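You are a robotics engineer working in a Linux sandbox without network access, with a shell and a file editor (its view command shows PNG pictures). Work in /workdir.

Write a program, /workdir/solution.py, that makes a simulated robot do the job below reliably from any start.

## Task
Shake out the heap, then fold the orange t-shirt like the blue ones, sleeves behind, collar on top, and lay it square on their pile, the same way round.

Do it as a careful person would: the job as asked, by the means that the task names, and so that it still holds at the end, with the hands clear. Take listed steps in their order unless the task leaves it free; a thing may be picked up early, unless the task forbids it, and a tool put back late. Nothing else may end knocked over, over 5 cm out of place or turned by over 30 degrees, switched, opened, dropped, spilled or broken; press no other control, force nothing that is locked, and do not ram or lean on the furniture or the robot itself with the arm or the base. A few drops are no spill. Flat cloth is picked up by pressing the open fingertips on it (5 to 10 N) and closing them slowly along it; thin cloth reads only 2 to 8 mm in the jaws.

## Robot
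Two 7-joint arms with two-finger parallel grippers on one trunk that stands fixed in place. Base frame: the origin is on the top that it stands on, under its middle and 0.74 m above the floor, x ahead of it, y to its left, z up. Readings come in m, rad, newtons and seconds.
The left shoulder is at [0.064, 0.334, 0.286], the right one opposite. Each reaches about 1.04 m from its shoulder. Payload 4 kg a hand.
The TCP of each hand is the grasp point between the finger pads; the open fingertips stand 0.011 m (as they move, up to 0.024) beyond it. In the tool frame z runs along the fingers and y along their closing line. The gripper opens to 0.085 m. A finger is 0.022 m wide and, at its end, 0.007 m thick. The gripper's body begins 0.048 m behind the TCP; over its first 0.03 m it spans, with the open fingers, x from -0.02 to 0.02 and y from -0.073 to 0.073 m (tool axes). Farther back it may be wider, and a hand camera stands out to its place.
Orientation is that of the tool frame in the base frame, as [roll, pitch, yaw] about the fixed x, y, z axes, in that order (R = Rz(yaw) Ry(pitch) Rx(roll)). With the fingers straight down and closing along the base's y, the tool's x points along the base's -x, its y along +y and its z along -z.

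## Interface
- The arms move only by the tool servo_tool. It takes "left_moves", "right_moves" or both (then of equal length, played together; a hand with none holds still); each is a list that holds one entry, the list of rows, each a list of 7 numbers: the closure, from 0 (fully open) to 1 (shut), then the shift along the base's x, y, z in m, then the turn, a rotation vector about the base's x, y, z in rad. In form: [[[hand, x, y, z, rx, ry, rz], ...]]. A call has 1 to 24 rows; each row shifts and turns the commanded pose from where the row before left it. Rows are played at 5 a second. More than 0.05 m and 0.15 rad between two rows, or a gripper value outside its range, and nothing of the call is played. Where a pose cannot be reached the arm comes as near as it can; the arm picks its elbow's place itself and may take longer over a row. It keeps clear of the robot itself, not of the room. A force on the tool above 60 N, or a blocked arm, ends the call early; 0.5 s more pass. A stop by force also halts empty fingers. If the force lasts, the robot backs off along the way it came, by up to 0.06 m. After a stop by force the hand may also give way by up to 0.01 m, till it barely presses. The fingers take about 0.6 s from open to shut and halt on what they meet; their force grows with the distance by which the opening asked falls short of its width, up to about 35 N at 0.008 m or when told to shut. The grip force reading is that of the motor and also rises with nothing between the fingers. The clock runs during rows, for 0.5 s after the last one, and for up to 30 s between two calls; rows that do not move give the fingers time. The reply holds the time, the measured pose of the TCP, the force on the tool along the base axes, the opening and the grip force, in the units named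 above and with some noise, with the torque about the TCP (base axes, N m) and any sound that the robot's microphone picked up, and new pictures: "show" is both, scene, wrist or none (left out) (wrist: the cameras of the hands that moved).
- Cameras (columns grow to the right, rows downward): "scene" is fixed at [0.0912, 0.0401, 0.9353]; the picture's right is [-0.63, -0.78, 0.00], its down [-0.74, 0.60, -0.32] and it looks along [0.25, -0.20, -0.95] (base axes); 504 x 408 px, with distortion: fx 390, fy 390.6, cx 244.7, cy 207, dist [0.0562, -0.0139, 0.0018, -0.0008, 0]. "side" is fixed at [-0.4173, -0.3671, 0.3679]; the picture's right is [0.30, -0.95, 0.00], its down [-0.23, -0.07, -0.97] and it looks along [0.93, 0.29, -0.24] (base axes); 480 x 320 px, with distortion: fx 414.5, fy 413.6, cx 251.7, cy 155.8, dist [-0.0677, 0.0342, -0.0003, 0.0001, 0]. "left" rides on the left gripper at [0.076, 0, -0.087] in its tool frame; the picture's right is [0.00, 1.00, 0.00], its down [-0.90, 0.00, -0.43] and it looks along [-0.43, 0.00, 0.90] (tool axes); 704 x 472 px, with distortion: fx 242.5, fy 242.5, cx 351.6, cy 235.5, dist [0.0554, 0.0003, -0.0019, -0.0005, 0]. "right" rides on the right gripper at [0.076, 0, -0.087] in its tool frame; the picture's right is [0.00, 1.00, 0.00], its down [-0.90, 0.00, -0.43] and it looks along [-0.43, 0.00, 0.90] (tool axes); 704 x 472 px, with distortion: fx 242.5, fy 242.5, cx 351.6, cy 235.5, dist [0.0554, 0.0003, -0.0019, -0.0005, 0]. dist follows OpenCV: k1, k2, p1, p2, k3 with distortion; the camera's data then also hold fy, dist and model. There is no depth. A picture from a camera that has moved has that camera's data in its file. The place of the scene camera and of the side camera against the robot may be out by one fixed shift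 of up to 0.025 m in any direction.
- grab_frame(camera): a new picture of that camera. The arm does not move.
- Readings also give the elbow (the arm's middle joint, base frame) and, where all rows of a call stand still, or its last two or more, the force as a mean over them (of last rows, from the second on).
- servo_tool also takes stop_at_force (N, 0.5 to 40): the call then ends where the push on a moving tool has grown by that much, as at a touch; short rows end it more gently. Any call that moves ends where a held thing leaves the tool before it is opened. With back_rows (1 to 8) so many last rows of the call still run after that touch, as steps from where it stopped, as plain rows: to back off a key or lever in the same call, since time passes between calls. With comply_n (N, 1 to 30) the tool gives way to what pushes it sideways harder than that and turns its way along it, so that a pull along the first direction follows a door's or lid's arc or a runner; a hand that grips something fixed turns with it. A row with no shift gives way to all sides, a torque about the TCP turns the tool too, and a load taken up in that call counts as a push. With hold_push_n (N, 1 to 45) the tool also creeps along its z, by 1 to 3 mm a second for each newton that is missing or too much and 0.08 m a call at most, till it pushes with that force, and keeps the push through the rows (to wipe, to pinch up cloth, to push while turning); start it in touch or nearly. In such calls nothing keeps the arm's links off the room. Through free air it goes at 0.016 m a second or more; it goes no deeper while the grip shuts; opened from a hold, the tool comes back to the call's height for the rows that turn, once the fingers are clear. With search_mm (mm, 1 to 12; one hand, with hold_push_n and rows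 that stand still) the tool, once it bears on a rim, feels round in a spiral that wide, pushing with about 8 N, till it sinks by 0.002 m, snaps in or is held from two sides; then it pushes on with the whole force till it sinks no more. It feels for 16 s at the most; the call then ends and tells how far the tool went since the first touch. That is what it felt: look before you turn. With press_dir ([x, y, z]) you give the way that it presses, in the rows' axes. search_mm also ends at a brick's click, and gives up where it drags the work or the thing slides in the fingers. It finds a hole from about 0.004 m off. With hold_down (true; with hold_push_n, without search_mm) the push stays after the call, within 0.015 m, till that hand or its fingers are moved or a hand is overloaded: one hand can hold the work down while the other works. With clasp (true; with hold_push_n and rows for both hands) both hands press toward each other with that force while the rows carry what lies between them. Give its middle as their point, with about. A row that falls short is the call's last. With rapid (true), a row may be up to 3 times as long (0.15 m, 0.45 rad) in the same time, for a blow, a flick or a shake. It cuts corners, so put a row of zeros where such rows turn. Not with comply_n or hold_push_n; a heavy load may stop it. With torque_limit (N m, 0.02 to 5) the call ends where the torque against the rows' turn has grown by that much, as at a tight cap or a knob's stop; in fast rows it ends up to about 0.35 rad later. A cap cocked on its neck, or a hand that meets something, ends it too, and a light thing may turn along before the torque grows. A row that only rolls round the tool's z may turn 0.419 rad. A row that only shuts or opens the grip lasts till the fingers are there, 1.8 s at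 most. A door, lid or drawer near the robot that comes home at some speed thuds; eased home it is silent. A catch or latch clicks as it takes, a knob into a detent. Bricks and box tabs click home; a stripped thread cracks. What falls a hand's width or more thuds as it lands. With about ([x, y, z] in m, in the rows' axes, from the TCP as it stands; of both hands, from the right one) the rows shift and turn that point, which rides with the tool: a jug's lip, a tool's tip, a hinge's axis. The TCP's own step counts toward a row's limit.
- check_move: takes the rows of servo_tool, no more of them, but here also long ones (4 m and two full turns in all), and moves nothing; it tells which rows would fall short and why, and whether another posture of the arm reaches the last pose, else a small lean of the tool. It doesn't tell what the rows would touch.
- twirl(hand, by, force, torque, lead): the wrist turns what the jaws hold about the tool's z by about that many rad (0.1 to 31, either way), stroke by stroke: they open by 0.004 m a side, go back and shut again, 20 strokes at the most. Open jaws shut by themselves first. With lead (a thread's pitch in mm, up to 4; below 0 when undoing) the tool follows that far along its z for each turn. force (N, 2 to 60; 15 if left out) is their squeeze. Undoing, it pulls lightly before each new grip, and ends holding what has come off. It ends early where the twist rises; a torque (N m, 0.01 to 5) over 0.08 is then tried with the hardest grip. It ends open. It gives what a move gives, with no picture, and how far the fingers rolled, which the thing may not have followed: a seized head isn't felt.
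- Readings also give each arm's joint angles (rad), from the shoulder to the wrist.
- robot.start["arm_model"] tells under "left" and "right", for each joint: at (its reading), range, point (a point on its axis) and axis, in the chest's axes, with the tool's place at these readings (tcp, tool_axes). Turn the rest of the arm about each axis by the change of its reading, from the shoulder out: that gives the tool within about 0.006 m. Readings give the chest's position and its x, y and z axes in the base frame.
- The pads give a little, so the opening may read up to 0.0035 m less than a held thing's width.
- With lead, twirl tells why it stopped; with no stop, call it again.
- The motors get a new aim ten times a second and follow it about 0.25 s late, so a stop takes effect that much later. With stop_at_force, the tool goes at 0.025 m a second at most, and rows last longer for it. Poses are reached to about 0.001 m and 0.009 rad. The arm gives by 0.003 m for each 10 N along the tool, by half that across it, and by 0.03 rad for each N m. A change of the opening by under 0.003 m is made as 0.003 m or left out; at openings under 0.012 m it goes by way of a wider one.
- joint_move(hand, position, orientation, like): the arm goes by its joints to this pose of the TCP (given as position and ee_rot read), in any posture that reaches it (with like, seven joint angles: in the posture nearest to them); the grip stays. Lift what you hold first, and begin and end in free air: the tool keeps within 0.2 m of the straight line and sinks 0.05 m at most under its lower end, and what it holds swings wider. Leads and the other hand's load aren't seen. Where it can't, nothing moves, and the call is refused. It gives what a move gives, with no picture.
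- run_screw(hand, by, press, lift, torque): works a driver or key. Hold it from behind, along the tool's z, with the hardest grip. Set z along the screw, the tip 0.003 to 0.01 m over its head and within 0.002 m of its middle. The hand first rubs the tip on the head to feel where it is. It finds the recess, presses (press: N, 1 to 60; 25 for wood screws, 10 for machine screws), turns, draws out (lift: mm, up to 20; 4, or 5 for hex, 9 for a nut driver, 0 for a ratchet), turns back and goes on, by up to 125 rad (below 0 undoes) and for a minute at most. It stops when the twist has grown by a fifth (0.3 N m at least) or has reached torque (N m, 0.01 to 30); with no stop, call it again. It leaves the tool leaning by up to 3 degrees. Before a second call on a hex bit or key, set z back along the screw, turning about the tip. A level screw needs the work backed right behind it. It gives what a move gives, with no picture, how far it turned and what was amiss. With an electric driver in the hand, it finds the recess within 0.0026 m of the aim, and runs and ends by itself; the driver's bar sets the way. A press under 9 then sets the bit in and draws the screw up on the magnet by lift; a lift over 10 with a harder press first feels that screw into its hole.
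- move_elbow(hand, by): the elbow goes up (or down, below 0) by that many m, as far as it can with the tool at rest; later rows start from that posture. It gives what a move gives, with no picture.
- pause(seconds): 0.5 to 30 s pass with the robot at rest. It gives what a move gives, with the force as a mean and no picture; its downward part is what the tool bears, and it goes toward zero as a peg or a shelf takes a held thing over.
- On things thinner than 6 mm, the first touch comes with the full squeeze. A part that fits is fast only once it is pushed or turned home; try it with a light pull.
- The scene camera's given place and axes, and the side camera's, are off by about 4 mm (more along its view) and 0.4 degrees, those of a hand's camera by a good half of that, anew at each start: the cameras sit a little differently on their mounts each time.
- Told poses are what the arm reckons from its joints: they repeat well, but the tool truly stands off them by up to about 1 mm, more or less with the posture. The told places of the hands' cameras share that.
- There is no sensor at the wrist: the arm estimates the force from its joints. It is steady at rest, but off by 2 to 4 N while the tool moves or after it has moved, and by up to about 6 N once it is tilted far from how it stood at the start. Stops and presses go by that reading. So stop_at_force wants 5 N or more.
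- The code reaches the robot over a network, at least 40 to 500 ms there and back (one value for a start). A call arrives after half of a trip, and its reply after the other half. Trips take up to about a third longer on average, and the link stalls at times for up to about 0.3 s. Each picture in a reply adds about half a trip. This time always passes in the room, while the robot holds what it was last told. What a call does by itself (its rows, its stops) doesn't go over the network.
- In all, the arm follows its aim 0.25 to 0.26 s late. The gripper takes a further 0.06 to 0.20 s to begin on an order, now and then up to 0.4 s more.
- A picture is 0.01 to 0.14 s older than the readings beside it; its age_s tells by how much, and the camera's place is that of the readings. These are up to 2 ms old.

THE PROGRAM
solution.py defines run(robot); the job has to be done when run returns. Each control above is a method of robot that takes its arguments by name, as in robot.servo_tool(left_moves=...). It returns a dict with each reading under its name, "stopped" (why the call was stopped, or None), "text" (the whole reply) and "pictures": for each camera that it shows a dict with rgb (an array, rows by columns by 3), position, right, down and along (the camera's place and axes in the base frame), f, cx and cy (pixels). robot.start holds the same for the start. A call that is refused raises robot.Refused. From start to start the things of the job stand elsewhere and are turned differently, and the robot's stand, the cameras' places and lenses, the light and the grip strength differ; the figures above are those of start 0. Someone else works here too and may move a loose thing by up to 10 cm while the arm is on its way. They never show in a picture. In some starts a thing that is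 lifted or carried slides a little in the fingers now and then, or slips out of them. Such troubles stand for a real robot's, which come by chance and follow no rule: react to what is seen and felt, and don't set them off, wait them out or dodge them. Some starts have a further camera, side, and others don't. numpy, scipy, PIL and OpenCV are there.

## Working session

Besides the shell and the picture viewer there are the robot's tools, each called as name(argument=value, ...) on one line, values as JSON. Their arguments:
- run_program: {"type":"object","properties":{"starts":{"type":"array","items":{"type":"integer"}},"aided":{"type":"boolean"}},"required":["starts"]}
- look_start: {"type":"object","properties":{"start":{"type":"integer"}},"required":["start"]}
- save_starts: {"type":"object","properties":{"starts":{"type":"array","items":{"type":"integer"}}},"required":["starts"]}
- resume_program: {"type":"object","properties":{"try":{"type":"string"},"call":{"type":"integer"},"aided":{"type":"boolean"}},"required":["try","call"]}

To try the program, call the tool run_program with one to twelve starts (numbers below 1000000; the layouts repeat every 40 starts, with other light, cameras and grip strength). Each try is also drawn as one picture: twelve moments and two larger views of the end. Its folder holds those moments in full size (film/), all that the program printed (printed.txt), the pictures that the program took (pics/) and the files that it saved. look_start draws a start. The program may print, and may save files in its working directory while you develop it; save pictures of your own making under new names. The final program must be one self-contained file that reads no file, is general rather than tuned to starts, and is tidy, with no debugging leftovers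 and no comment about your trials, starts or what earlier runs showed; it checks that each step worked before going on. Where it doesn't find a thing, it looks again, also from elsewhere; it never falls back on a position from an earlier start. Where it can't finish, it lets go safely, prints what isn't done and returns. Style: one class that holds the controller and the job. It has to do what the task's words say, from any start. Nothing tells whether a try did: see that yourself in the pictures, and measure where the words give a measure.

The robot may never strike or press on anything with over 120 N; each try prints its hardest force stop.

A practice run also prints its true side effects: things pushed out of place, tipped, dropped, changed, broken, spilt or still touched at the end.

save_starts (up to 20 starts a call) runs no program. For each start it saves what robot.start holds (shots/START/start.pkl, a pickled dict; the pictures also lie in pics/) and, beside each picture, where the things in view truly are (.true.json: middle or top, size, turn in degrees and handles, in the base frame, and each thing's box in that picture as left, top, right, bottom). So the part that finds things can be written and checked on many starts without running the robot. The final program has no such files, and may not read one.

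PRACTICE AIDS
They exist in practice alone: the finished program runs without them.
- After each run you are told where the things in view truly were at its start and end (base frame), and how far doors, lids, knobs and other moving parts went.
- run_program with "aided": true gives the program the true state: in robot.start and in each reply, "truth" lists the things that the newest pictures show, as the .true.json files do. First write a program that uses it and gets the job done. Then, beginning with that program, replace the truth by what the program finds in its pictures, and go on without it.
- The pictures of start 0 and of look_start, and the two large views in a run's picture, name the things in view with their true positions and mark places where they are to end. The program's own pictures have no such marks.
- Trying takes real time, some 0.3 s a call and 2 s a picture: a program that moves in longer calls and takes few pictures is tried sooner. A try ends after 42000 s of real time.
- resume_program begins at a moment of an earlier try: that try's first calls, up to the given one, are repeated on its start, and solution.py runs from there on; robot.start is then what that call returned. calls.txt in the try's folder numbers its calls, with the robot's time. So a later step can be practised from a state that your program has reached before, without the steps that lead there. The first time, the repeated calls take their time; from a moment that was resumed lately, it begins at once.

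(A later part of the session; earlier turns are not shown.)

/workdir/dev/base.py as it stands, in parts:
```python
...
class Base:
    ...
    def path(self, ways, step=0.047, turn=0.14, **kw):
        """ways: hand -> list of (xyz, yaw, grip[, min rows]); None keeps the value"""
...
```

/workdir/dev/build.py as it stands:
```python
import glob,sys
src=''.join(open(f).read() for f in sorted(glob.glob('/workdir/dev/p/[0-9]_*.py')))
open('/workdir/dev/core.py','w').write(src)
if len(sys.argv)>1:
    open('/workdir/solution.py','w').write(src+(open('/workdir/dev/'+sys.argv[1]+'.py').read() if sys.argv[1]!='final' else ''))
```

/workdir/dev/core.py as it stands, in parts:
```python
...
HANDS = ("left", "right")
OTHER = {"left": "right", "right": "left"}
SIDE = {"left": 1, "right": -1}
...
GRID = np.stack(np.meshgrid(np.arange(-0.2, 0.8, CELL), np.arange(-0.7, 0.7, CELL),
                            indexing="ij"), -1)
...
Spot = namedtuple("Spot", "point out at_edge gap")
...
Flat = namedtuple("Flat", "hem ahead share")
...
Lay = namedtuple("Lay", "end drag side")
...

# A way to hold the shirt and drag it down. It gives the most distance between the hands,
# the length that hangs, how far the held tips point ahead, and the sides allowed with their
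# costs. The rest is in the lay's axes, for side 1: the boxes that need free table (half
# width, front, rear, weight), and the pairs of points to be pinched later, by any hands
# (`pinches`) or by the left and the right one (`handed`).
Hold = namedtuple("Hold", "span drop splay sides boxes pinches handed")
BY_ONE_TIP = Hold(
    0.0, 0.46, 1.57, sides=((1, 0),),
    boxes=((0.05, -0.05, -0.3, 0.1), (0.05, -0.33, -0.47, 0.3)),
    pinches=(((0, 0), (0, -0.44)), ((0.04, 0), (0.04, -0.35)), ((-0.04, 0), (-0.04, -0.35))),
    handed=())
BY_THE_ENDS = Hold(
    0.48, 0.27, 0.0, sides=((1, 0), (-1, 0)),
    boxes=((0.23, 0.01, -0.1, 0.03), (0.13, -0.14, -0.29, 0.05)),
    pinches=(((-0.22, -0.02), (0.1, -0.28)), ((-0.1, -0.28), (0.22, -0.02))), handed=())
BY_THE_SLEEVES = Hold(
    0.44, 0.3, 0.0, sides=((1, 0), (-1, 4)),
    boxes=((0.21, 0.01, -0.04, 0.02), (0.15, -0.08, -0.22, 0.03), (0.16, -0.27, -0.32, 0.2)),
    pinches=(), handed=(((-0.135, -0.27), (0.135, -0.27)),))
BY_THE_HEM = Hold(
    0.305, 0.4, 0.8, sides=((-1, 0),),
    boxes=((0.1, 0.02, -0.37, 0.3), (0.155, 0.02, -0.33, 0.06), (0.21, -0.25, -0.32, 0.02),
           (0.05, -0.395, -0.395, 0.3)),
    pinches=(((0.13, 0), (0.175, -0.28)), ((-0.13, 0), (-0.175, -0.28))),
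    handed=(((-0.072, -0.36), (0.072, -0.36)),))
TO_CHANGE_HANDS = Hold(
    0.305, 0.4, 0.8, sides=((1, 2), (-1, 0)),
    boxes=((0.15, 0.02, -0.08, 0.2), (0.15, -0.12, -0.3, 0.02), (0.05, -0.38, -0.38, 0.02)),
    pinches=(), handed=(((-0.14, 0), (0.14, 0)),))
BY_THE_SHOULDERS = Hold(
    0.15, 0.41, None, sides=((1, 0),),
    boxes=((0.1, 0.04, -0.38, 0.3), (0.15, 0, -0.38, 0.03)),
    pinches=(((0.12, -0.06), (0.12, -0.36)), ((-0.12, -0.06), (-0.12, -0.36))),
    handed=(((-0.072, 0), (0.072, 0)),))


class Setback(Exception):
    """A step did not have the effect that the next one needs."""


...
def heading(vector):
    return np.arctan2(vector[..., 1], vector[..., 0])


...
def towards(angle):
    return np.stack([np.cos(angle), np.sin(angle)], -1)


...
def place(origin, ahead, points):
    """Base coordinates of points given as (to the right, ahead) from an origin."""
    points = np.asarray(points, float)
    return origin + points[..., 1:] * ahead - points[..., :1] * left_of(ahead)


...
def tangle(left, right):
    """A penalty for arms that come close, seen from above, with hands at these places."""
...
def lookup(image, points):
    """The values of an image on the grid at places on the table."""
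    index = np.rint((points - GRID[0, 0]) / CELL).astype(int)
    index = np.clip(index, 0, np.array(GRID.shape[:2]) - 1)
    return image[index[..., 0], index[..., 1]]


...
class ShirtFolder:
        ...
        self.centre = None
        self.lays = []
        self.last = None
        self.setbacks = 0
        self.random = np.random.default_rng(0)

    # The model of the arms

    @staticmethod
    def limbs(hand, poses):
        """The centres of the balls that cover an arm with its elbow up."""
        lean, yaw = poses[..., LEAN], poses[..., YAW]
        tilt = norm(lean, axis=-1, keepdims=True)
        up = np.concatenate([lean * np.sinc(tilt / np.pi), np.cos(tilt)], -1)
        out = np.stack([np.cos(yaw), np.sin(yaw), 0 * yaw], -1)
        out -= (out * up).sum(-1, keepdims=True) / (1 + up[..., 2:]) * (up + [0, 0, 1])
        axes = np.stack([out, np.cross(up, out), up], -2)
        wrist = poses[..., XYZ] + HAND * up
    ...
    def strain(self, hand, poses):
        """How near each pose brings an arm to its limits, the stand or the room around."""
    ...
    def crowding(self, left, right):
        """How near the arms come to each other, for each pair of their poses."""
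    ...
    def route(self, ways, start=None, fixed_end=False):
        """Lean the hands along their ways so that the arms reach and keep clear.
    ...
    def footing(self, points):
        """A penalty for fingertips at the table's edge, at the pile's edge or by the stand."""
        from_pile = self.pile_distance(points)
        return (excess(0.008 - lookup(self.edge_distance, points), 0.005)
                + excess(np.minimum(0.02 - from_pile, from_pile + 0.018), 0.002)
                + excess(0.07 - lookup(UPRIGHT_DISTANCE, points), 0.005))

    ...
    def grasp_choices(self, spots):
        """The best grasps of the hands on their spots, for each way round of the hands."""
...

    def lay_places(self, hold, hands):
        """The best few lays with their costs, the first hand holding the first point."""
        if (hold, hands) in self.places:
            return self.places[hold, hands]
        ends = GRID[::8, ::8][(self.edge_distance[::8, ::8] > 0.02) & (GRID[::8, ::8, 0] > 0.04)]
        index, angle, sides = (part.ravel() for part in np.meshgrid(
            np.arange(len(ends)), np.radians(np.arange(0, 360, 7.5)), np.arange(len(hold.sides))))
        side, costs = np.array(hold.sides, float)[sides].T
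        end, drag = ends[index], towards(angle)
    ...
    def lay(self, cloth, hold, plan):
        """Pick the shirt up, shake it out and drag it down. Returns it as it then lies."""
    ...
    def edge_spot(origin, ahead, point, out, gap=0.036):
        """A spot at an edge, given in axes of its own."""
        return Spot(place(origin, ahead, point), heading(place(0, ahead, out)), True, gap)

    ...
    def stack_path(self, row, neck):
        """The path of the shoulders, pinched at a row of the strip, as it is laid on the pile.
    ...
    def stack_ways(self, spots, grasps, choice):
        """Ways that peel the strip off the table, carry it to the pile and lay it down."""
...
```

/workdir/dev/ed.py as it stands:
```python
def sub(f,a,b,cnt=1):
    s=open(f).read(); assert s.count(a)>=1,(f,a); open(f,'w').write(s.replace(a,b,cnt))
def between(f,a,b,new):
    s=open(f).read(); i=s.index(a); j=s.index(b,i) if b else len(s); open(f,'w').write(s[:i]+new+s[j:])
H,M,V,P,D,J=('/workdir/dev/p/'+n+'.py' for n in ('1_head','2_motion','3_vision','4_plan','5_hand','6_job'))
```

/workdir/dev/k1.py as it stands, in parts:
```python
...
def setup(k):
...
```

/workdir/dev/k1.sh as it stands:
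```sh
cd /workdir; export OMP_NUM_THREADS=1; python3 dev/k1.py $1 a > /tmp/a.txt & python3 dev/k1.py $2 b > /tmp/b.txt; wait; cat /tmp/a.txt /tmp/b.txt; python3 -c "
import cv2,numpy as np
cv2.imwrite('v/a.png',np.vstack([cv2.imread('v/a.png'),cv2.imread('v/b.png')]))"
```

View /workdir/v/a.png

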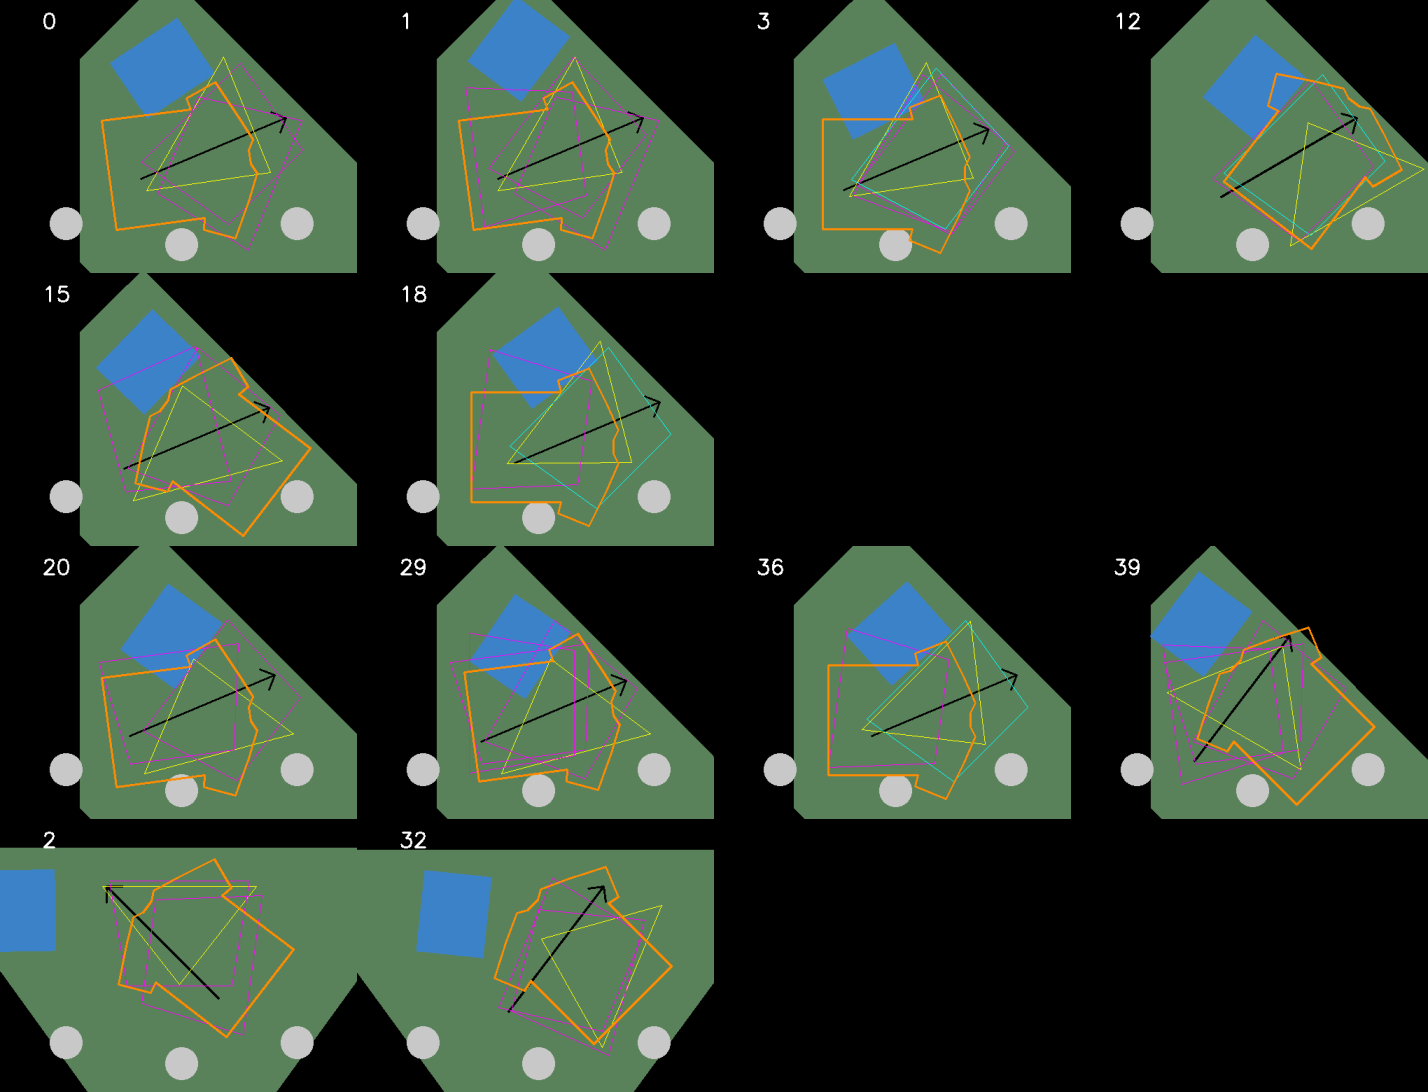

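```bash
cd /workdir; cat > dev/k2.py <<'E'
from k1 import *
np.set_printoptions(precision=2,suppress=True,linewidth=170)
for k in map(int,sys.argv[1].split(',')):
    setup(k)
    for c,l in f.lay_places(BY_THE_HEM,HANDS)[:int(sys.argv[2])]:
        fl=Flat(l.end+.026*l.drag,-l.drag,1); sp=[f.edge_spot(fl.hem,fl.ahead,(x,.372),(0,1),.054) for x in (-.072,.072)]
        print(k,round(c,1),l.end,np.degrees(heading(fl.ahead)).round(),[s.point for s in sp])
        for hands in (HANDS,HANDS[::-1]):
            t=dict(zip(hands,sp))
            for cost,g in f.grasp_choices(t):
                if cost<150:
                    print('   ',hands[0],round(cost,1),g['left'][:6],g['right'][:6],[round(f.route(f.stack_ways(t,g,(f.stack_path(.372,.42),-p*fl.ahead)),g)[0],1) for p in (.26,.18,.1,0.01)])
                    if len(sys.argv)>3:
                        w=f.route(f.stack_ways(t,g,(f.stack_path(.372,.42),-.18*fl.ahead)),g)[1]
                        for a,b in zip(w['left'],w['right']): print('       ',a[:6],b[:6],f.strain('left',a[None]),f.strain('right',b[None]),f.crowding(a[None],b[None]))
E
cd dev; OMP_NUM_THREADS=1 python3 k2.py 20,29,36,3 4 & OMP_NUM_THREADS=1 python3 k2.py 20 1 v > /tmp/b.txt; wait; cat /tmp/b.txt
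```

```text
20 9.7 [0.17 0.18] -83.0 [array([ 0.28, -0.15]), array([ 0.14, -0.17])]
    right 7.5 [ 0.14 -0.17  0.03 -0.07 -0.12  0.01] [ 0.29 -0.15  0.03  0.13  0.12  0.02] [np.float64(1289.8), np.float64(1290.4), np.float64(1291.7), np.float64(1297.5)]
    right 6.8 [ 0.14 -0.17  0.03 -3.01 -0.   -0.  ] [ 0.29 -0.15  0.03  0.13  0.12  0.02] [np.float64(859.2), np.float64(860.0), np.float64(861.4), np.float64(867.3)]
    right 7.3 [ 0.14 -0.17  0.03 -3.01 -0.   -0.  ] [ 0.29 -0.15  0.03  3.17  0.24  0.01] [np.float64(942.0), np.float64(942.6), np.float64(944.1), np.float64(950.1)]
20 10.0 [0.2  0.16] -90.0 [array([ 0.27, -0.18]), array([ 0.13, -0.18])]
    right 4.6 [ 0.12 -0.18  0.03  0.   -0.24 -0.  ] [ 0.27 -0.18  0.03  0.    0.12  0.  ] [np.float64(1010.5), np.float64(1010.7), np.float64(1011.6), np.float64(1016.1)]
    right 4.6 [ 0.12 -0.18  0.03 -3.14 -0.24 -0.  ] [ 0.27 -0.18  0.03  0.    0.12  0.  ] [np.float64(994.4), np.float64(994.8), np.float64(995.7), np.float64(1000.2)]
    right 4.6 [ 0.12 -0.18  0.03 -3.14 -0.24 -0.  ] [ 0.27 -0.18  0.03  3.14  0.12 -0.  ] [np.float64(1007.8), np.float64(1008.0), np.float64(1008.9), np.float64(1013.5)]
20 12.9 [0.15 0.15] -75.0 [array([ 0.31, -0.17]), array([ 0.17, -0.2 ])]
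    right 19.0 [ 0.17 -0.2   0.03  0.46  0.11  0.05] [ 0.32 -0.17  0.03  0.26  0.23  0.06] [np.float64(898.9), np.float64(900.8), np.float64(905.5), np.float64(911.2)]
    right 13.1 [ 0.17 -0.2   0.03 -2.88  0.12  0.03] [ 0.31 -0.17  0.03  0.26  0.12  0.03] [np.float64(819.9), np.float64(821.9), np.float64(826.6), np.float64(831.8)]
    right 18.1 [ 0.17 -0.19  0.03 -2.88 -0.   -0.  ] [ 0.31 -0.17  0.03  3.1   0.12 -0.  ] [np.float64(919.7), np.float64(921.0), np.float64(924.4), np.float64(931.8)]
20 15.0 [ 0.2  -0.17] 90.0 [array([0.13, 0.17]), array([0.27, 0.17])]
    right 3.8 [ 0.27  0.17  0.03 -3.14  0.12  0.  ] [ 0.12  0.17  0.03  3.14 -0.24 -0.  ] [np.float64(2818.0), np.float64(2836.7), np.float64(2837.0), np.float64(2819.2)]
    right 3.8 [0.27 0.17 0.03 0.   0.12 0.  ] [ 0.12  0.17  0.03  3.14 -0.24 -0.  ] [np.float64(1618.3), np.float64(1618.3), np.float64(1618.6), np.float64(1572.3)]
    right 3.8 [0.27 0.17 0.03 0.   0.12 0.  ] [ 0.12  0.17  0.03  0.   -0.24 -0.  ] [np.float64(1485.2), np.float64(1485.2), np.float64(1485.6), np.float64(1487.4)]
29 15.1 [0.17 0.18] -83.0 [array([ 0.28, -0.15]), array([ 0.14, -0.17])]
    right 7.5 [ 0.14 -0.17  0.03 -0.07 -0.12  0.01] [ 0.29 -0.15  0.03  0.13  0.12  0.02] [np.float64(1451.2), np.float64(1451.7), np.float64(1453.0), np.float64(1458.9)]
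    right 6.8 [ 0.14 -0.17  0.03 -3.01 -0.   -0.  ] [ 0.29 -0.15  0.03  0.13  0.12  0.02] [np.float64(1002.2), np.float64(1003.0), np.float64(1004.3), np.float64(1010.2)]
    right 7.3 [ 0.14 -0.17  0.03 -3.01 -0.   -0.  ] [ 0.29 -0.15  0.03  3.17  0.24  0.01] [np.float64(1128.7), np.float64(1129.2), np.float64(1130.6), np.float64(1136.8)]
29 16.6 [0.15 0.15] -75.0 [array([ 0.31, -0.17]), array([ 0.17, -0.2 ])]
    right 19.0 [ 0.17 -0.2   0.03  0.46  0.11  0.05] [ 0.32 -0.17  0.03  0.26  0.23  0.06] [np.float64(1094.8), np.float64(1096.6), np.float64(1101.2), np.float64(1107.2)]
    right 13.1 [ 0.17 -0.2   0.03 -2.88  0.12  0.03] [ 0.31 -0.17  0.03  0.26  0.12  0.03] [np.float64(1009.7), np.float64(1011.6), np.float64(1016.2), np.float64(1021.8)]
    right 18.1 [ 0.17 -0.19  0.03 -2.88 -0.   -0.  ] [ 0.31 -0.17  0.03  3.1   0.12 -0.  ] [np.float64(1207.5), np.float64(1208.7), np.float64(1212.0), np.float64(1220.0)]
29 23.9 [ 0.2  -0.16] 90.0 [array([0.13, 0.19]), array([0.27, 0.19])]
    right 4.9 [ 0.27  0.19  0.03 -3.14  0.12  0.  ] [ 0.12  0.19  0.03  3.24 -0.24 -0.02] [np.float64(2750.6), np.float64(2750.7), np.float64(2751.3), np.float64(2752.8)]
    right 4.9 [0.27 0.19 0.03 0.   0.12 0.  ] [ 0.12  0.19  0.03  3.24 -0.24 -0.02] [np.float64(1980.0), np.float64(1980.2), np.float64(1980.9), np.float64(1924.0)]
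    right 7.8 [0.28 0.19 0.03 0.1  0.24 0.02] [ 0.13  0.19  0.03  0.2  -0.12 -0.02] [np.float64(1924.3), np.float64(1924.4), np.float64(1925.0), np.float64(1927.3)]
29 29.3 [0.14 0.21] -75.0 [array([ 0.3, -0.1]), array([ 0.16, -0.14])]
    left 10.9 [ 0.3  -0.1   0.03  0.26  0.23  0.06] [ 0.16 -0.14  0.03  0.56  0.2   0.13] [np.float64(1.4), np.float64(1.2), np.float64(1.2), np.float64(1.4)]
    left 2.1 [ 0.3  -0.1   0.03  0.26  0.23  0.06] [ 0.16 -0.14  0.03  3.4   0.23  0.06] [np.float64(0.6), np.float64(0.6), np.float64(0.6), np.float64(0.7)]
    right 7.8 [ 0.15 -0.14  0.03  0.26 -0.23 -0.06] [ 0.3  -0.1   0.03  0.26  0.12  0.03] [np.float64(1194.1), np.float64(1194.7), np.float64(1196.1), np.float64(1202.4)]
    right 7.5 [ 0.15 -0.14  0.03 -2.88 -0.12 -0.03] [ 0.3  -0.1   0.03  0.26  0.12  0.03] [np.float64(995.9), np.float64(996.8), np.float64(998.3), np.float64(1004.5)]
    right 7.8 [ 0.15 -0.14  0.03 -2.88 -0.12 -0.03] [ 0.3  -0.1   0.03  3.3   0.24  0.04] [np.float64(1060.2), np.float64(1060.7), np.float64(1062.2), np.float64(1068.7)]
36 8.7 [0.2  0.16] -90.0 [array([ 0.27, -0.18]), array([ 0.13, -0.18])]
    right 4.6 [ 0.12 -0.18  0.03  0.   -0.24 -0.  ] [ 0.27 -0.18  0.03  0.    0.12  0.  ] [np.float64(285.7), np.float64(286.1), np.float64(287.0), np.float64(291.5)]
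    right 4.6 [ 0.12 -0.18  0.03 -3.14 -0.24 -0.  ] [ 0.27 -0.18  0.03  0.    0.12  0.  ] [np.float64(138.8), np.float64(139.1), np.float64(140.0), np.float64(144.5)]
    right 4.6 [ 0.12 -0.18  0.03 -3.14 -0.24 -0.  ] [ 0.27 -0.18  0.03  3.14  0.12 -0.  ] [np.float64(215.0), np.float64(215.4), np.float64(216.4), np.float64(221.0)]
36 11.2 [ 0.2  -0.17] 90.0 [array([0.13, 0.17]), array([0.27, 0.17])]
    right 3.8 [ 0.27  0.17  0.03 -3.14  0.12  0.  ] [ 0.12  0.17  0.03  3.14 -0.24 -0.  ] [np.float64(1792.0), np.float64(1791.8), np.float64(1792.2), np.float64(1794.0)]
    right 3.8 [0.27 0.17 0.03 0.   0.12 0.  ] [ 0.12  0.17  0.03  3.14 -0.24 -0.  ] [np.float64(384.0), np.float64(383.6), np.float64(384.0), np.float64(374.4)]
    right 3.8 [0.27 0.17 0.03 0.   0.12 0.  ] [ 0.12  0.17  0.03  0.   -0.24 -0.  ] [np.float64(352.2), np.float64(352.3), np.float64(352.6), np.float64(354.4)]
36 13.2 [ 0.17 -0.16] 75.0 [array([0.19, 0.2 ]), array([0.33, 0.16])]
    left 3.5 [ 0.19  0.18  0.03 -3.4   0.23 -0.06] [ 0.33  0.16  0.03 -0.26  0.23 -0.06] [np.float64(0.8), np.float64(0.8), np.float64(0.9), np.float64(1.1)]
    left 10.9 [ 0.19  0.19  0.03 -0.56  0.2  -0.13] [ 0.33  0.16  0.03 -0.26  0.23 -0.06] [np.float64(1.4), np.float64(1.4), np.float64(1.5), np.float64(1.7)]
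    right 17.2 [ 0.33  0.16  0.03 -3.1   0.12  0.  ] [ 0.19  0.2   0.03  2.88 -0.    0.  ] [np.float64(1568.2), np.float64(1570.6), np.float64(1574.0), np.float64(1578.4)]
    right 12.9 [ 0.33  0.16  0.03 -0.26  0.23 -0.06] [ 0.19  0.2   0.03  2.88  0.12 -0.03] [np.float64(499.7), np.float64(501.3), np.float64(505.1), np.float64(494.9)]
    right 18.7 [ 0.33  0.16  0.03 -0.26  0.12 -0.03] [ 0.19  0.2   0.03 -0.06  0.   -0.  ] [np.float64(485.1), np.float64(486.7), np.float64(490.5), np.float64(495.0)]
36 10.6 [ 0.1  -0.06] -38.0 [array([ 0.42, -0.21]), array([ 0.33, -0.33])]
    left 2.4 [ 0.43 -0.21  0.03  0.92  0.15  0.19] [ 0.33 -0.33  0.03  1.22  0.    0.  ] [np.float64(0.8), np.float64(0.9), np.float64(0.9), np.float64(1.2)]
    left 1.2 [ 0.42 -0.21  0.03  0.92  0.07  0.1 ] [ 0.33 -0.32  0.03 -2.23 -0.   -0.  ] [np.float64(1.6), np.float64(1.0), np.float64(0.6), np.float64(0.9)]
    left 1.8 [ 0.43 -0.21  0.03 -2.23  0.15  0.19] [ 0.33 -0.32  0.03 -2.23 -0.   -0.  ] [np.float64(1.9), np.float64(1.3), np.float64(0.9), np.float64(1.1)]
    right 11.0 [ 0.33 -0.32  0.03  1.02  0.    0.  ] [ 0.43 -0.21  0.03  0.92  0.15  0.19] [np.float64(419.9), np.float64(384.0), np.float64(221.9), np.float64(200.5)]
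    right 9.3 [ 0.33 -0.32  0.03 -2.23 -0.   -0.  ] [ 0.42 -0.21  0.03  0.92  0.07  0.1 ] [np.float64(142.4), np.float64(214.4), np.float64(159.0), np.float64(138.3)]
    right 10.4 [ 0.33 -0.32  0.03 -2.23 -0.   -0.  ] [ 0.43 -0.21  0.03 -2.23  0.15  0.19] [np.float64(154.5), np.float64(155.9), np.float64(156.7), np.float64(154.6)]
3 8.1 [0.17 0.18] -83.0 [array([ 0.28, -0.15]), array([ 0.14, -0.17])]
    right 7.5 [ 0.14 -0.17  0.03 -0.07 -0.12  0.01] [ 0.29 -0.15  0.03  0.13  0.12  0.02] [np.float64(130.4), np.float64(131.2), np.float64(132.6), np.float64(137.1)]
    right 6.8 [ 0.14 -0.17  0.03 -3.01 -0.   -0.  ] [ 0.29 -0.15  0.03  0.13  0.12  0.02] [np.float64(31.7), np.float64(32.7), np.float64(34.3), np.float64(39.0)]
    right 7.3 [ 0.14 -0.17  0.03 -3.01 -0.   -0.  ] [ 0.29 -0.15  0.03  3.17  0.24  0.01] [np.float64(53.4), np.float64(53.9), np.float64(55.5), np.float64(60.1)]
3 12.8 [0.15 0.16] -68.0 [array([ 0.35, -0.13]), array([ 0.22, -0.18])]
    left 6.3 [ 0.36 -0.13  0.03  0.39  0.22  0.09] [ 0.22 -0.17  0.03  0.59  0.1   0.07] [np.float64(1.2), np.float64(1.2), np.float64(1.3), np.float64(1.4)]
    left 2.8 [ 0.36 -0.13  0.03  0.39  0.22  0.09] [ 0.22 -0.18  0.03  3.23  0.24  0.02] [np.float64(0.9), np.float64(0.9), np.float64(1.0), np.float64(1.1)]
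    left 9.1 [ 0.36 -0.13  0.03 -2.75  0.22  0.09] [ 0.22 -0.17  0.03  3.43  0.11  0.03] [np.float64(1.4), np.float64(1.4), np.float64(1.4), np.float64(1.5)]
    right 14.4 [ 0.22 -0.18  0.03  0.39  0.    0.  ] [ 0.36 -0.13  0.03  0.39  0.22  0.09] [np.float64(92.3), np.float64(95.2), np.float64(100.3), np.float64(104.3)]
    right 12.2 [ 0.22 -0.18  0.03 -2.75 -0.   -0.  ] [ 0.35 -0.13  0.03  0.39  0.11  0.05] [np.float64(38.7), np.float64(41.5), np.float64(46.6), np.float64(50.4)]
    right 17.3 [ 0.22 -0.18  0.03 -2.75 -0.   -0.  ] [ 0.35 -0.13  0.03  3.23  0.12  0.01] [np.float64(64.4), np.float64(67.2), np.float64(72.2), np.float64(78.2)]
3 14.9 [0.22 0.18] -90.0 [array([ 0.29, -0.17]), array([ 0.14, -0.17])]
    right 4.2 [ 0.14 -0.17  0.03 -0.   -0.24  0.  ] [ 0.29 -0.17  0.03 -0.    0.12 -0.  ] [np.float64(64.2), np.float64(64.6), np.float64(65.4), np.float64(68.3)]
    right 4.0 [ 0.14 -0.17  0.03 -3.14 -0.12 -0.  ] [ 0.29 -0.17  0.03 -0.    0.12 -0.  ] [np.float64(29.5), np.float64(30.1), np.float64(31.0), np.float64(34.1)]
    right 4.2 [ 0.14 -0.17  0.03 -3.14 -0.24 -0.  ] [ 0.29 -0.17  0.03  3.14  0.12 -0.  ] [np.float64(47.8), np.float64(48.2), np.float64(48.9), np.float64(51.9)]
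3 14.6 [ 0.2  -0.17] 90.0 [array([0.13, 0.17]), array([0.27, 0.17])]
    right 3.8 [ 0.27  0.17  0.03 -3.14  0.12  0.  ] [ 0.12  0.17  0.03  3.14 -0.24 -0.  ] [np.float64(908.1), np.float64(908.2), np.float64(908.6), np.float64(910.4)]
    right 3.8 [0.27 0.17 0.03 0.   0.12 0.  ] [ 0.12  0.17  0.03  3.14 -0.24 -0.  ] [np.float64(111.5), np.float64(111.6), np.float64(112.0), np.float64(114.0)]
    right 3.8 [0.27 0.17 0.03 0.   0.12 0.  ] [ 0.12  0.17  0.03  0.   -0.24 -0.  ] [np.float64(102.6), np.float64(102.8), np.float64(103.2), np.float64(105.0)]
20 9.7 [0.17 0.18] -83.0 [array([ 0.28, -0.15]), array([ 0.14, -0.17])]
    right 7.5 [ 0.14 -0.17  0.03 -0.07 -0.12  0.01] [ 0.29 -0.15  0.03  0.13  0.12  0.02] [np.float64(1289.8), np.float64(1290.4), np.float64(1291.7), np.float64(1297.5)]
        [ 0.14 -0.17  0.05 -0.07 -0.25  0.01] [ 0.29 -0.15  0.05  0.13  0.12  0.02] [0.] [0.] [[5.82]]
        [ 0.13 -0.12  0.17 -0.07 -0.25  0.01] [ 0.28 -0.1   0.17  0.13  0.12  0.02] [0.] [0.] [[2.31]]
        [ 0.13 -0.07  0.28 -0.07 -0.25  0.01] [ 0.27 -0.05  0.28  0.13  0.12  0.02] [0.] [0.] [[0.42]]
        [ 0.12 -0.03  0.38 -0.07 -0.25  0.01] [ 0.27 -0.01  0.38  0.13  0.12  0.02] [0.] [0.] [[0.23]]
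        [ 0.12  0.01  0.49 -0.07 -0.25  0.01] [ 0.26  0.03  0.49  0.13  0.12 -0.11] [0.] [0.] [[0.08]]
        [ 0.18  0.    0.49  0.18 -0.34  0.01] [ 0.32  0.06  0.49  0.38  0.08 -0.25] [0.] [0.] [[2.99]]
        [ 0.24 -0.    0.49  0.38 -0.31  0.  ] [ 0.37  0.08  0.49  0.58  0.05 -0.25] [0.] [0.] [[9.05]]
        [ 0.3  -0.    0.49  0.58 -0.41  0.  ] [ 0.41  0.1   0.49  0.78  0.15 -0.39] [0.] [0.33] [[12.]]
        [ 0.36 -0.    0.49  0.75 -0.39 -0.13] [ 0.45  0.12  0.49  0.95  0.13 -0.52] [0.] [0.] [[13.21]]
        [ 0.36 -0.    0.46  0.75 -0.26  0.  ] [ 0.45  0.12  0.46  0.95  0.   -0.39] [0.] [0.] [[383.79]]
        [ 0.43 -0.06  0.37  0.75 -0.26  0.13] [ 0.52  0.07  0.37  0.95  0.13 -0.26] [0.] [0.25] [[154.89]]
        [ 0.51 -0.11  0.28  0.75 -0.26  0.26] [ 0.6   0.01  0.28  0.95 -0.13 -0.26] [0.] [0.] [[1601.13]]
        [ 0.45 -0.08  0.24  0.75  0.    0.26] [ 0.54  0.05  0.24  0.95  0.   -0.26] [0.] [0.] [[2817.06]]
        [ 0.39 -0.03  0.18  0.75 -0.34  0.06] [ 0.48  0.09  0.18  0.95 -0.08 -0.2 ] [0.] [0.] [[122.]]
        [ 0.36 -0.    0.12  0.75 -0.42 -0.01] [ 0.45  0.12  0.12  0.95 -0.03 -0.01] [0.] [0.] [[12.]]
        [ 0.33  0.01  0.08  0.75 -0.5   0.05] [ 0.42  0.14  0.08  0.95 -0.11  0.05] [0.] [0.] [[12.]]
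    right 6.8 [ 0.14 -0.17  0.03 -3.01 -0.   -0.  ] [ 0.29 -0.15  0.03  0.13  0.12  0.02] [np.float64(859.2), np.float64(860.0), np.float64(861.4), np.float64(867.3)]
        [ 0.14 -0.17  0.05 -3.01  0.    0.13] [ 0.29 -0.15  0.05  0.13  0.12  0.02] [0.] [0.] [[6.24]]
        [ 0.13 -0.12  0.17 -3.01  0.    0.13] [ 0.28 -0.1   0.17  0.13  0.12  0.02] [0.] [0.] [[2.59]]
        [ 0.13 -0.07  0.28 -3.01  0.    0.13] [ 0.27 -0.05  0.28  0.13  0.12  0.02] [0.] [0.] [[0.61]]
        [ 0.12 -0.03  0.38 -3.01  0.    0.13] [ 0.27 -0.01  0.38  0.13  0.12  0.02] [0.] [0.] [[0.36]]
        [ 0.12  0.01  0.49 -3.01  0.    0.13] [ 0.26  0.03  0.49  0.13  0.12 -0.11] [0.] [0.] [[0.17]]
        [ 0.18  0.    0.49 -2.77  0.    0.13] [ 0.32  0.06  0.49  0.37  0.08 -0.25] [0.] [0.] [[3.39]]
        [ 0.24 -0.    0.49 -2.56 -0.13  0.13] [ 0.37  0.08  0.49  0.58  0.05 -0.25] [0.] [0.] [[9.59]]
        [ 0.31 -0.    0.49 -2.36 -0.13  0.13] [ 0.41  0.1   0.49  0.78  0.02 -0.39] [0.] [0.] [[12.08]]
        [ 0.36 -0.    0.49 -2.2  -0.26  0.26] [ 0.44  0.12  0.49  0.94  0.   -0.52] [0.] [0.] [[12.]]
        [ 0.36 -0.    0.46 -2.2  -0.26  0.26] [ 0.44  0.12  0.46  0.94  0.   -0.39] [0.] [0.] [[12.]]
        [ 0.43 -0.06  0.37 -2.2  -0.13  0.26] [ 0.52  0.06  0.37  0.94  0.   -0.39] [0.] [0.] [[12.89]]
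        [ 0.51 -0.11  0.28 -2.2  -0.26  0.26] [ 0.6   0.01  0.28  0.94 -0.13 -0.26] [0.] [0.] [[937.57]]
        [ 0.45 -0.07  0.24 -2.2   0.    0.26] [ 0.54  0.05  0.24  0.94  0.   -0.26] [0.] [0.] [[2294.23]]
        [ 0.39 -0.03  0.18 -2.2  -0.34  0.06] [ 0.48  0.09  0.18  0.94  0.05 -0.07] [0.] [0.] [[101.73]]
        [ 0.36 -0.    0.12 -2.2  -0.42  0.12] [ 0.44  0.12  0.12  0.94 -0.03 -0.01] [0.] [0.] [[12.]]
        [ 0.33  0.02  0.08 -2.2  -0.5   0.18] [ 0.42  0.14  0.08  0.94 -0.11  0.05] [0.] [0.] [[12.]]
    right 7.3 [ 0.14 -0.17  0.03 -3.01 -0.   -0.  ] [ 0.29 -0.15  0.03  3.17  0.24  0.01] [np.float64(942.0), np.float64(942.6), np.float64(944.1), np.float64(950.1)]
        [ 0.14 -0.17  0.05 -3.01 -0.13  0.13] [ 0.29 -0.15  0.05  3.17  0.24  0.01] [0.] [0.] [[5.94]]
        [ 0.13 -0.12  0.17 -3.01 -0.13  0.  ] [ 0.28 -0.1   0.17  3.17  0.24  0.01] [0.] [0.] [[2.42]]
        [ 0.13 -0.07  0.28 -3.01 -0.13  0.  ] [ 0.28 -0.05  0.28  3.17  0.24  0.01] [0.] [0.] [[0.46]]
        [ 0.12 -0.03  0.38 -3.01 -0.13  0.  ] [ 0.27 -0.01  0.38  3.17  0.24 -0.12] [0.] [0.] [[0.25]]
        [ 0.12  0.01  0.49 -3.01 -0.13  0.  ] [ 0.27  0.02  0.49  3.17  0.24 -0.25] [0.] [0.] [[0.1]]
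        [ 0.18  0.    0.49 -2.77 -0.26  0.  ] [ 0.32  0.06  0.49  3.18  0.17 -0.25] [0.] [0.] [[3.05]]
        [ 0.24 -0.    0.49 -2.56 -0.26  0.  ] [ 0.37  0.08  0.49  3.2   0.11 -0.26] [0.] [0.] [[9.12]]
        [ 0.3  -0.    0.49 -2.36 -0.39  0.  ] [ 0.41  0.1   0.49  3.21  0.05 -0.39] [0.] [0.] [[12.6]]
        [ 0.36 -0.    0.49 -2.2  -0.39  0.  ] [ 0.45  0.12  0.49  3.21  0.13 -0.52] [0.] [0.] [[14.35]]
        [ 0.36 -0.    0.46 -2.2  -0.26  0.  ] [ 0.45  0.12  0.46  3.21  0.   -0.39] [0.] [0.] [[51.98]]
        [ 0.43 -0.06  0.37 -2.2  -0.13  0.26] [ 0.52  0.07  0.37  3.06  0.13 -0.26] [0.] [0.25] [[20.]]
        [ 0.51 -0.11  0.28 -2.2  -0.26  0.26] [ 0.6   0.01  0.28  2.91 -0.13 -0.26] [0.] [0.] [[989.1]]
        [ 0.45 -0.08  0.24 -2.2   0.    0.26] [ 0.54  0.05  0.24  3.01  0.   -0.26] [0.] [0.] [[2502.01]]
        [ 0.39 -0.03  0.18 -2.2  -0.34  0.06] [ 0.48  0.09  0.18  3.14 -0.08 -0.2 ] [0.] [0.] [[122.08]]
        [ 0.36 -0.    0.12 -2.2  -0.42  0.12] [ 0.45  0.12  0.12  3.21 -0.03 -0.01] [0.] [0.] [[12.]]
        [ 0.33  0.01  0.08 -2.2  -0.5   0.18] [ 0.42  0.14  0.08  3.26 -0.11  0.05] [0.] [0.] [[12.]]
```

```bash
cd /workdir; python3 - <<'E'
import sys; sys.path.insert(0,'dev')
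from ed import *
between(H,'# A way to hold','\n\nclass Setback','''# A way to hold the shirt and drag it down. It gives the most distance between the hands,
# the length that hangs, how far the held tips point ahead, and the sides allowed with their
# costs. The rest is in the lay's axes, for side 1: the boxes that need free table (half
# width, front, rear, weight), and the pairs of points to be pinched later. These are tips
# unless the way out of their edge is given. If handed, the first is the left hand's.
Hold = namedtuple("Hold", "span drop splay sides boxes pairs")
Pair = namedtuple("Pair", "first second out handed", defaults=(None, False))
BY_ONE_TIP = Hold(
    0.0, 0.46, 1.57, sides=((1, 0),),
    boxes=((0.05, -0.05, -0.3, 0.1), (0.05, -0.33, -0.47, 0.3)),
    pairs=(Pair((0, 0), (0, -0.44)), Pair((0.04, 0), (0.04, -0.35)),
           Pair((-0.04, 0), (-0.04, -0.35))))
BY_THE_ENDS = Hold(
    0.48, 0.27, 0.0, sides=((1, 0), (-1, 0)),
    boxes=((0.23, 0.01, -0.1, 0.03), (0.13, -0.14, -0.29, 0.05)),
    pairs=(Pair((-0.22, -0.02), (0.1, -0.27)), Pair((-0.1, -0.27), (0.22, -0.02))))
BY_THE_SLEEVES = Hold(
    0.44, 0.3, 0.0, sides=((1, 0), (-1, 4)),
    boxes=((0.21, 0.01, -0.04, 0.02), (0.15, -0.08, -0.22, 0.03), (0.16, -0.27, -0.32, 0.2)),
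    pairs=(Pair((-0.135, -0.27), (0.135, -0.27), (0, -1), True),))
BY_THE_HEM = Hold(
    0.305, 0.4, 0.8, sides=((-1, 0),),
    boxes=((0.1, 0.02, -0.37, 0.3), (0.155, 0.02, -0.33, 0.06), (0.21, -0.25, -0.32, 0.02),
           (0.05, -0.395, -0.395, 0.3)),
    pairs=(Pair((0.13, 0), (0.175, -0.28), (1, 0)), Pair((-0.13, 0), (-0.175, -0.28), (-1, 0)),
           Pair((-0.072, -0.352), (0.072, -0.352), (0, -1), True)))
TO_CHANGE_HANDS = Hold(
    0.305, 0.4, 0.8, sides=((1, 2), (-1, 0)),
    boxes=((0.15, 0.02, -0.08, 0.2), (0.15, -0.12, -0.3, 0.02), (0.05, -0.38, -0.38, 0.02)),
    pairs=(Pair((-0.135, 0), (0.135, 0), (0, 1), True),))
BY_THE_SHOULDERS = Hold(
    0.15, 0.41, None, sides=((1, 0),),
    boxes=((0.1, 0.04, -0.38, 0.3), (0.15, 0, -0.38, 0.03)),
    pairs=(Pair((0.12, -0.06), (0.12, -0.36), (1, 0)), Pair((-0.12, -0.06), (-0.12, -0.36), (-1, 0)),
           Pair((-0.072, 0), (0.072, 0), (0, 1), True)))
''')
between(P,'    def lay_places','    @staticmethod\n    def hang_poses','''    def rate_lays(self, hold, hands):
        """Lays all over the table with rough costs: of the room, of later pinches, of the lay."""
        ends = GRID[::8, ::8][(self.edge_distance[::8, ::8] > 0.02) & (GRID[::8, ::8, 0] > 0.04)]
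        index, angle, sides = (part.ravel() for part in np.meshgrid(
            np.arange(len(ends)), np.radians(np.arange(0, 360, 7.5)), np.arange(len(hold.sides))))
        side, room = np.array(hold.sides, float)[sides].T
        end, drag = ends[index], towards(angle)

        def at(x, y):
            return place(end, drag, np.c_[x * side, np.full(len(side), y)])

        def reach(level, places):
            cost = sum(lookup(self.ease[hand][level], places[hand]) for hand in places)
            if level == 0:
                cost += sum(np.minimum(self.footing(point), 30) for point in places.values())
            return cost + (tangle(places["left"], places["right"]) if len(places) == 2 else 0)

        clutter = self.clutter(GRID)
        for half, front, rear, weight in hold.boxes:
            for x, y in itertools.product(np.linspace(-half, half, int(half / 0.025) + 2),
                                          np.linspace(front, rear, int((front - rear) / 0.05) + 2)):
                room += weight * lookup(clutter, at(x, y))
            keep = room < room.min() + 60
            end, drag, side, room = end[keep], drag[keep], side[keep], room[keep]
        later = sum(np.min([reach(0, dict(zip(order, (at(*pair.first), at(*pair.second)))))
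                            for order in ORDERS[:2 - pair.handed]], 0) for pair in hold.pairs)
        effort = sum(reach(level, {hand: at(x * hold.span, -back)
                                   for hand, x in zip(hands, (-0.5, 0.5))}) / 2
                     for level, back in ((2, hold.drop + 0.02), (1, hold.drop / 2), (0, 0)))
        return Lay(end, drag, side), room, later, effort

    def later_cost(self, hold, lay):
        """The cost of the pinches that follow a lay, if the shirt lands a little askew."""
        total = 0
        for pair, skew in itertools.product(hold.pairs, (-0.06, 0.06)):
            points = np.array(pair[:2])
            outs = [pair.out] * 2 if pair.out else points - points.mean(0)
            points, outs = (place(0, towards(heading(lay.drag) + skew), np.multiply(part, (lay.side, 1)))
                            for part in (points, outs))
            spots = [Spot(lay.end + point, heading(out), bool(pair.out), 0.045)
                     for point, out in zip(points, outs)]
            total += min(50, *(cost for order in ORDERS[:2 - pair.handed]
                               for cost, _ in self.grasp_choices(dict(zip(order, spots))))) / 2
        return total

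    def lay_places(self, hold, hands):
        """The best few lays with their costs, the first hand holding the first point."""
        if (hold, hands) not in self.places:
            lays, room, later, effort = self.rate_lays(hold, hands)

            def unlike(index):
                return (norm(lays.end - lays.end[index], axis=1) + abs(lays.side - lays.side[index])
                        + 0.2 * norm(lays.drag - lays.drag[index], axis=1))

            rough, exact = room + later + effort, np.full(len(room), np.inf)
            for count in range(30):
                best = rough.argmin()
                if rough[best] > exact.min() + 12 - count:
                    break
                exact[best] = room[best] + effort[best] + self.later_cost(
                    hold, Lay(*(part[best] for part in lays)))
                rough[unlike(best) < 0.025 + 0.03 * (exact[best] < rough[best] + 6)] = np.inf
            self.places[hold, hands] = [
                (exact[index] - effort[index], Lay(*(part[index] for part in lays)))
                for index in np.argsort(exact)[:7] if np.isfinite(exact[index])]
        return self.places[hold, hands]

''')
sub(H,'OTHER = {','ORDERS = (HANDS, HANDS[::-1])\nOTHER = {')
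E
python3 dev/build.py; time bash dev/k1.sh 0,1,3,12,15,18 20,29,36,39,2,32
```

```text
 0 rope  0.1 ends   2.6 sl   1.8   1.0   1.9   2.8 hem  14.2  14.2  14.2  14.1 th   45 side  10.1(0.48)   4.1(0.36) stack   3.8(0.24) 0.26 back   5.3(0.12) 24s
 1 rope  0.1 ends   1.7 sl   0.8   0.7   1.0   1.3 hem   9.6   9.7   9.7   9.6 th   68 side   1.4(0.12)   5.1(0.36) stack   1.9(0.12) 0.26 back   3.6(0.12) 33s
 3 rope  0.8 ends   5.5 sl   5.9   2.4   2.8   9.2 hem  19.0  19.6  19.6  22.9 th  -38 side  21.3(0.36)   1.5(0.12) stack   3.0(0.12) 0.26 back  16.8(0.12) 28s
12 rope  1.5 ends   3.9 sl   2.8   7.1  12.2   3.5 hem  18.6  18.2  18.2  18.6 th  -45 side   4.0(0.48)   0.2(0.00) stack   1.5(0.12) 0.26 back  11.4(0.24) 24s
15 rope  2.5 ends  11.8 sl  10.5   3.9   3.4  10.5 hem  25.3  25.5  25.5  25.5 th   52 side  24.1(0.48)   6.6(0.36) stack   6.4(0.12) 0.26 back  13.6(0.12) 31s
18 rope  1.4 ends   5.0 sl   3.1   7.3   8.0   4.1 hem  22.4  20.7  20.7  21.5 th  -45 side   4.0(0.48)   0.2(0.00) stack   1.6(0.12) 0.26 back  12.3(0.12) 28s
20 rope  1.8 ends   9.0 sl   7.7   2.8   2.8   7.4 hem  27.9  36.5  36.5  27.9 th  -75 side   7.8(0.36)   1.5(0.12) stack   2.5(0.24) 0.26 back  20.0(0.12) 30s
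29 rope  3.5 ends  15.3 sl  13.6  10.4   8.0  10.1 hem  53.0  56.0  56.0  56.0 th  -68 side   7.7(0.24)   2.0(0.24) stack   2.4(0.24) 0.26 back  27.0(0.24) 38s
36 rope  1.4 ends   3.4 sl   3.1   6.4   9.3   3.9 hem  17.3  16.6  16.1  17.3 th  -38 side   1.8(0.36)   0.7(0.00) stack   2.8(0.12) 0.26 back  11.4(0.24) 29s
39 rope  1.6 ends   3.6 sl   3.1   4.1   4.7   4.9 hem  13.8  13.9  13.8  13.8 th   60 side   4.6(0.36)   5.8(0.36) stack   1.7(0.12) 0.26 back  11.9(0.24) 28s
 2 rope  0.0 ends   0.1 sl   0.4   0.4   0.3   0.4 hem   1.5   1.4   1.4   1.5 th    7 side   0.2(0.00)   0.2(0.00) stack   3.6(0.12) 0.26 back   2.1(0.36) 37s
32 rope  0.0 ends   0.4 sl   0.4   0.6   0.4   0.4 hem   1.6   1.8   1.8   1.6 th  -23 side   0.2(0.00)   0.4(0.00) stack   0.9(0.12) 0.26 back   0.7(0.12) 39s
real	3m45.096s
user	6m48.793s
sys	0m5.151s
```

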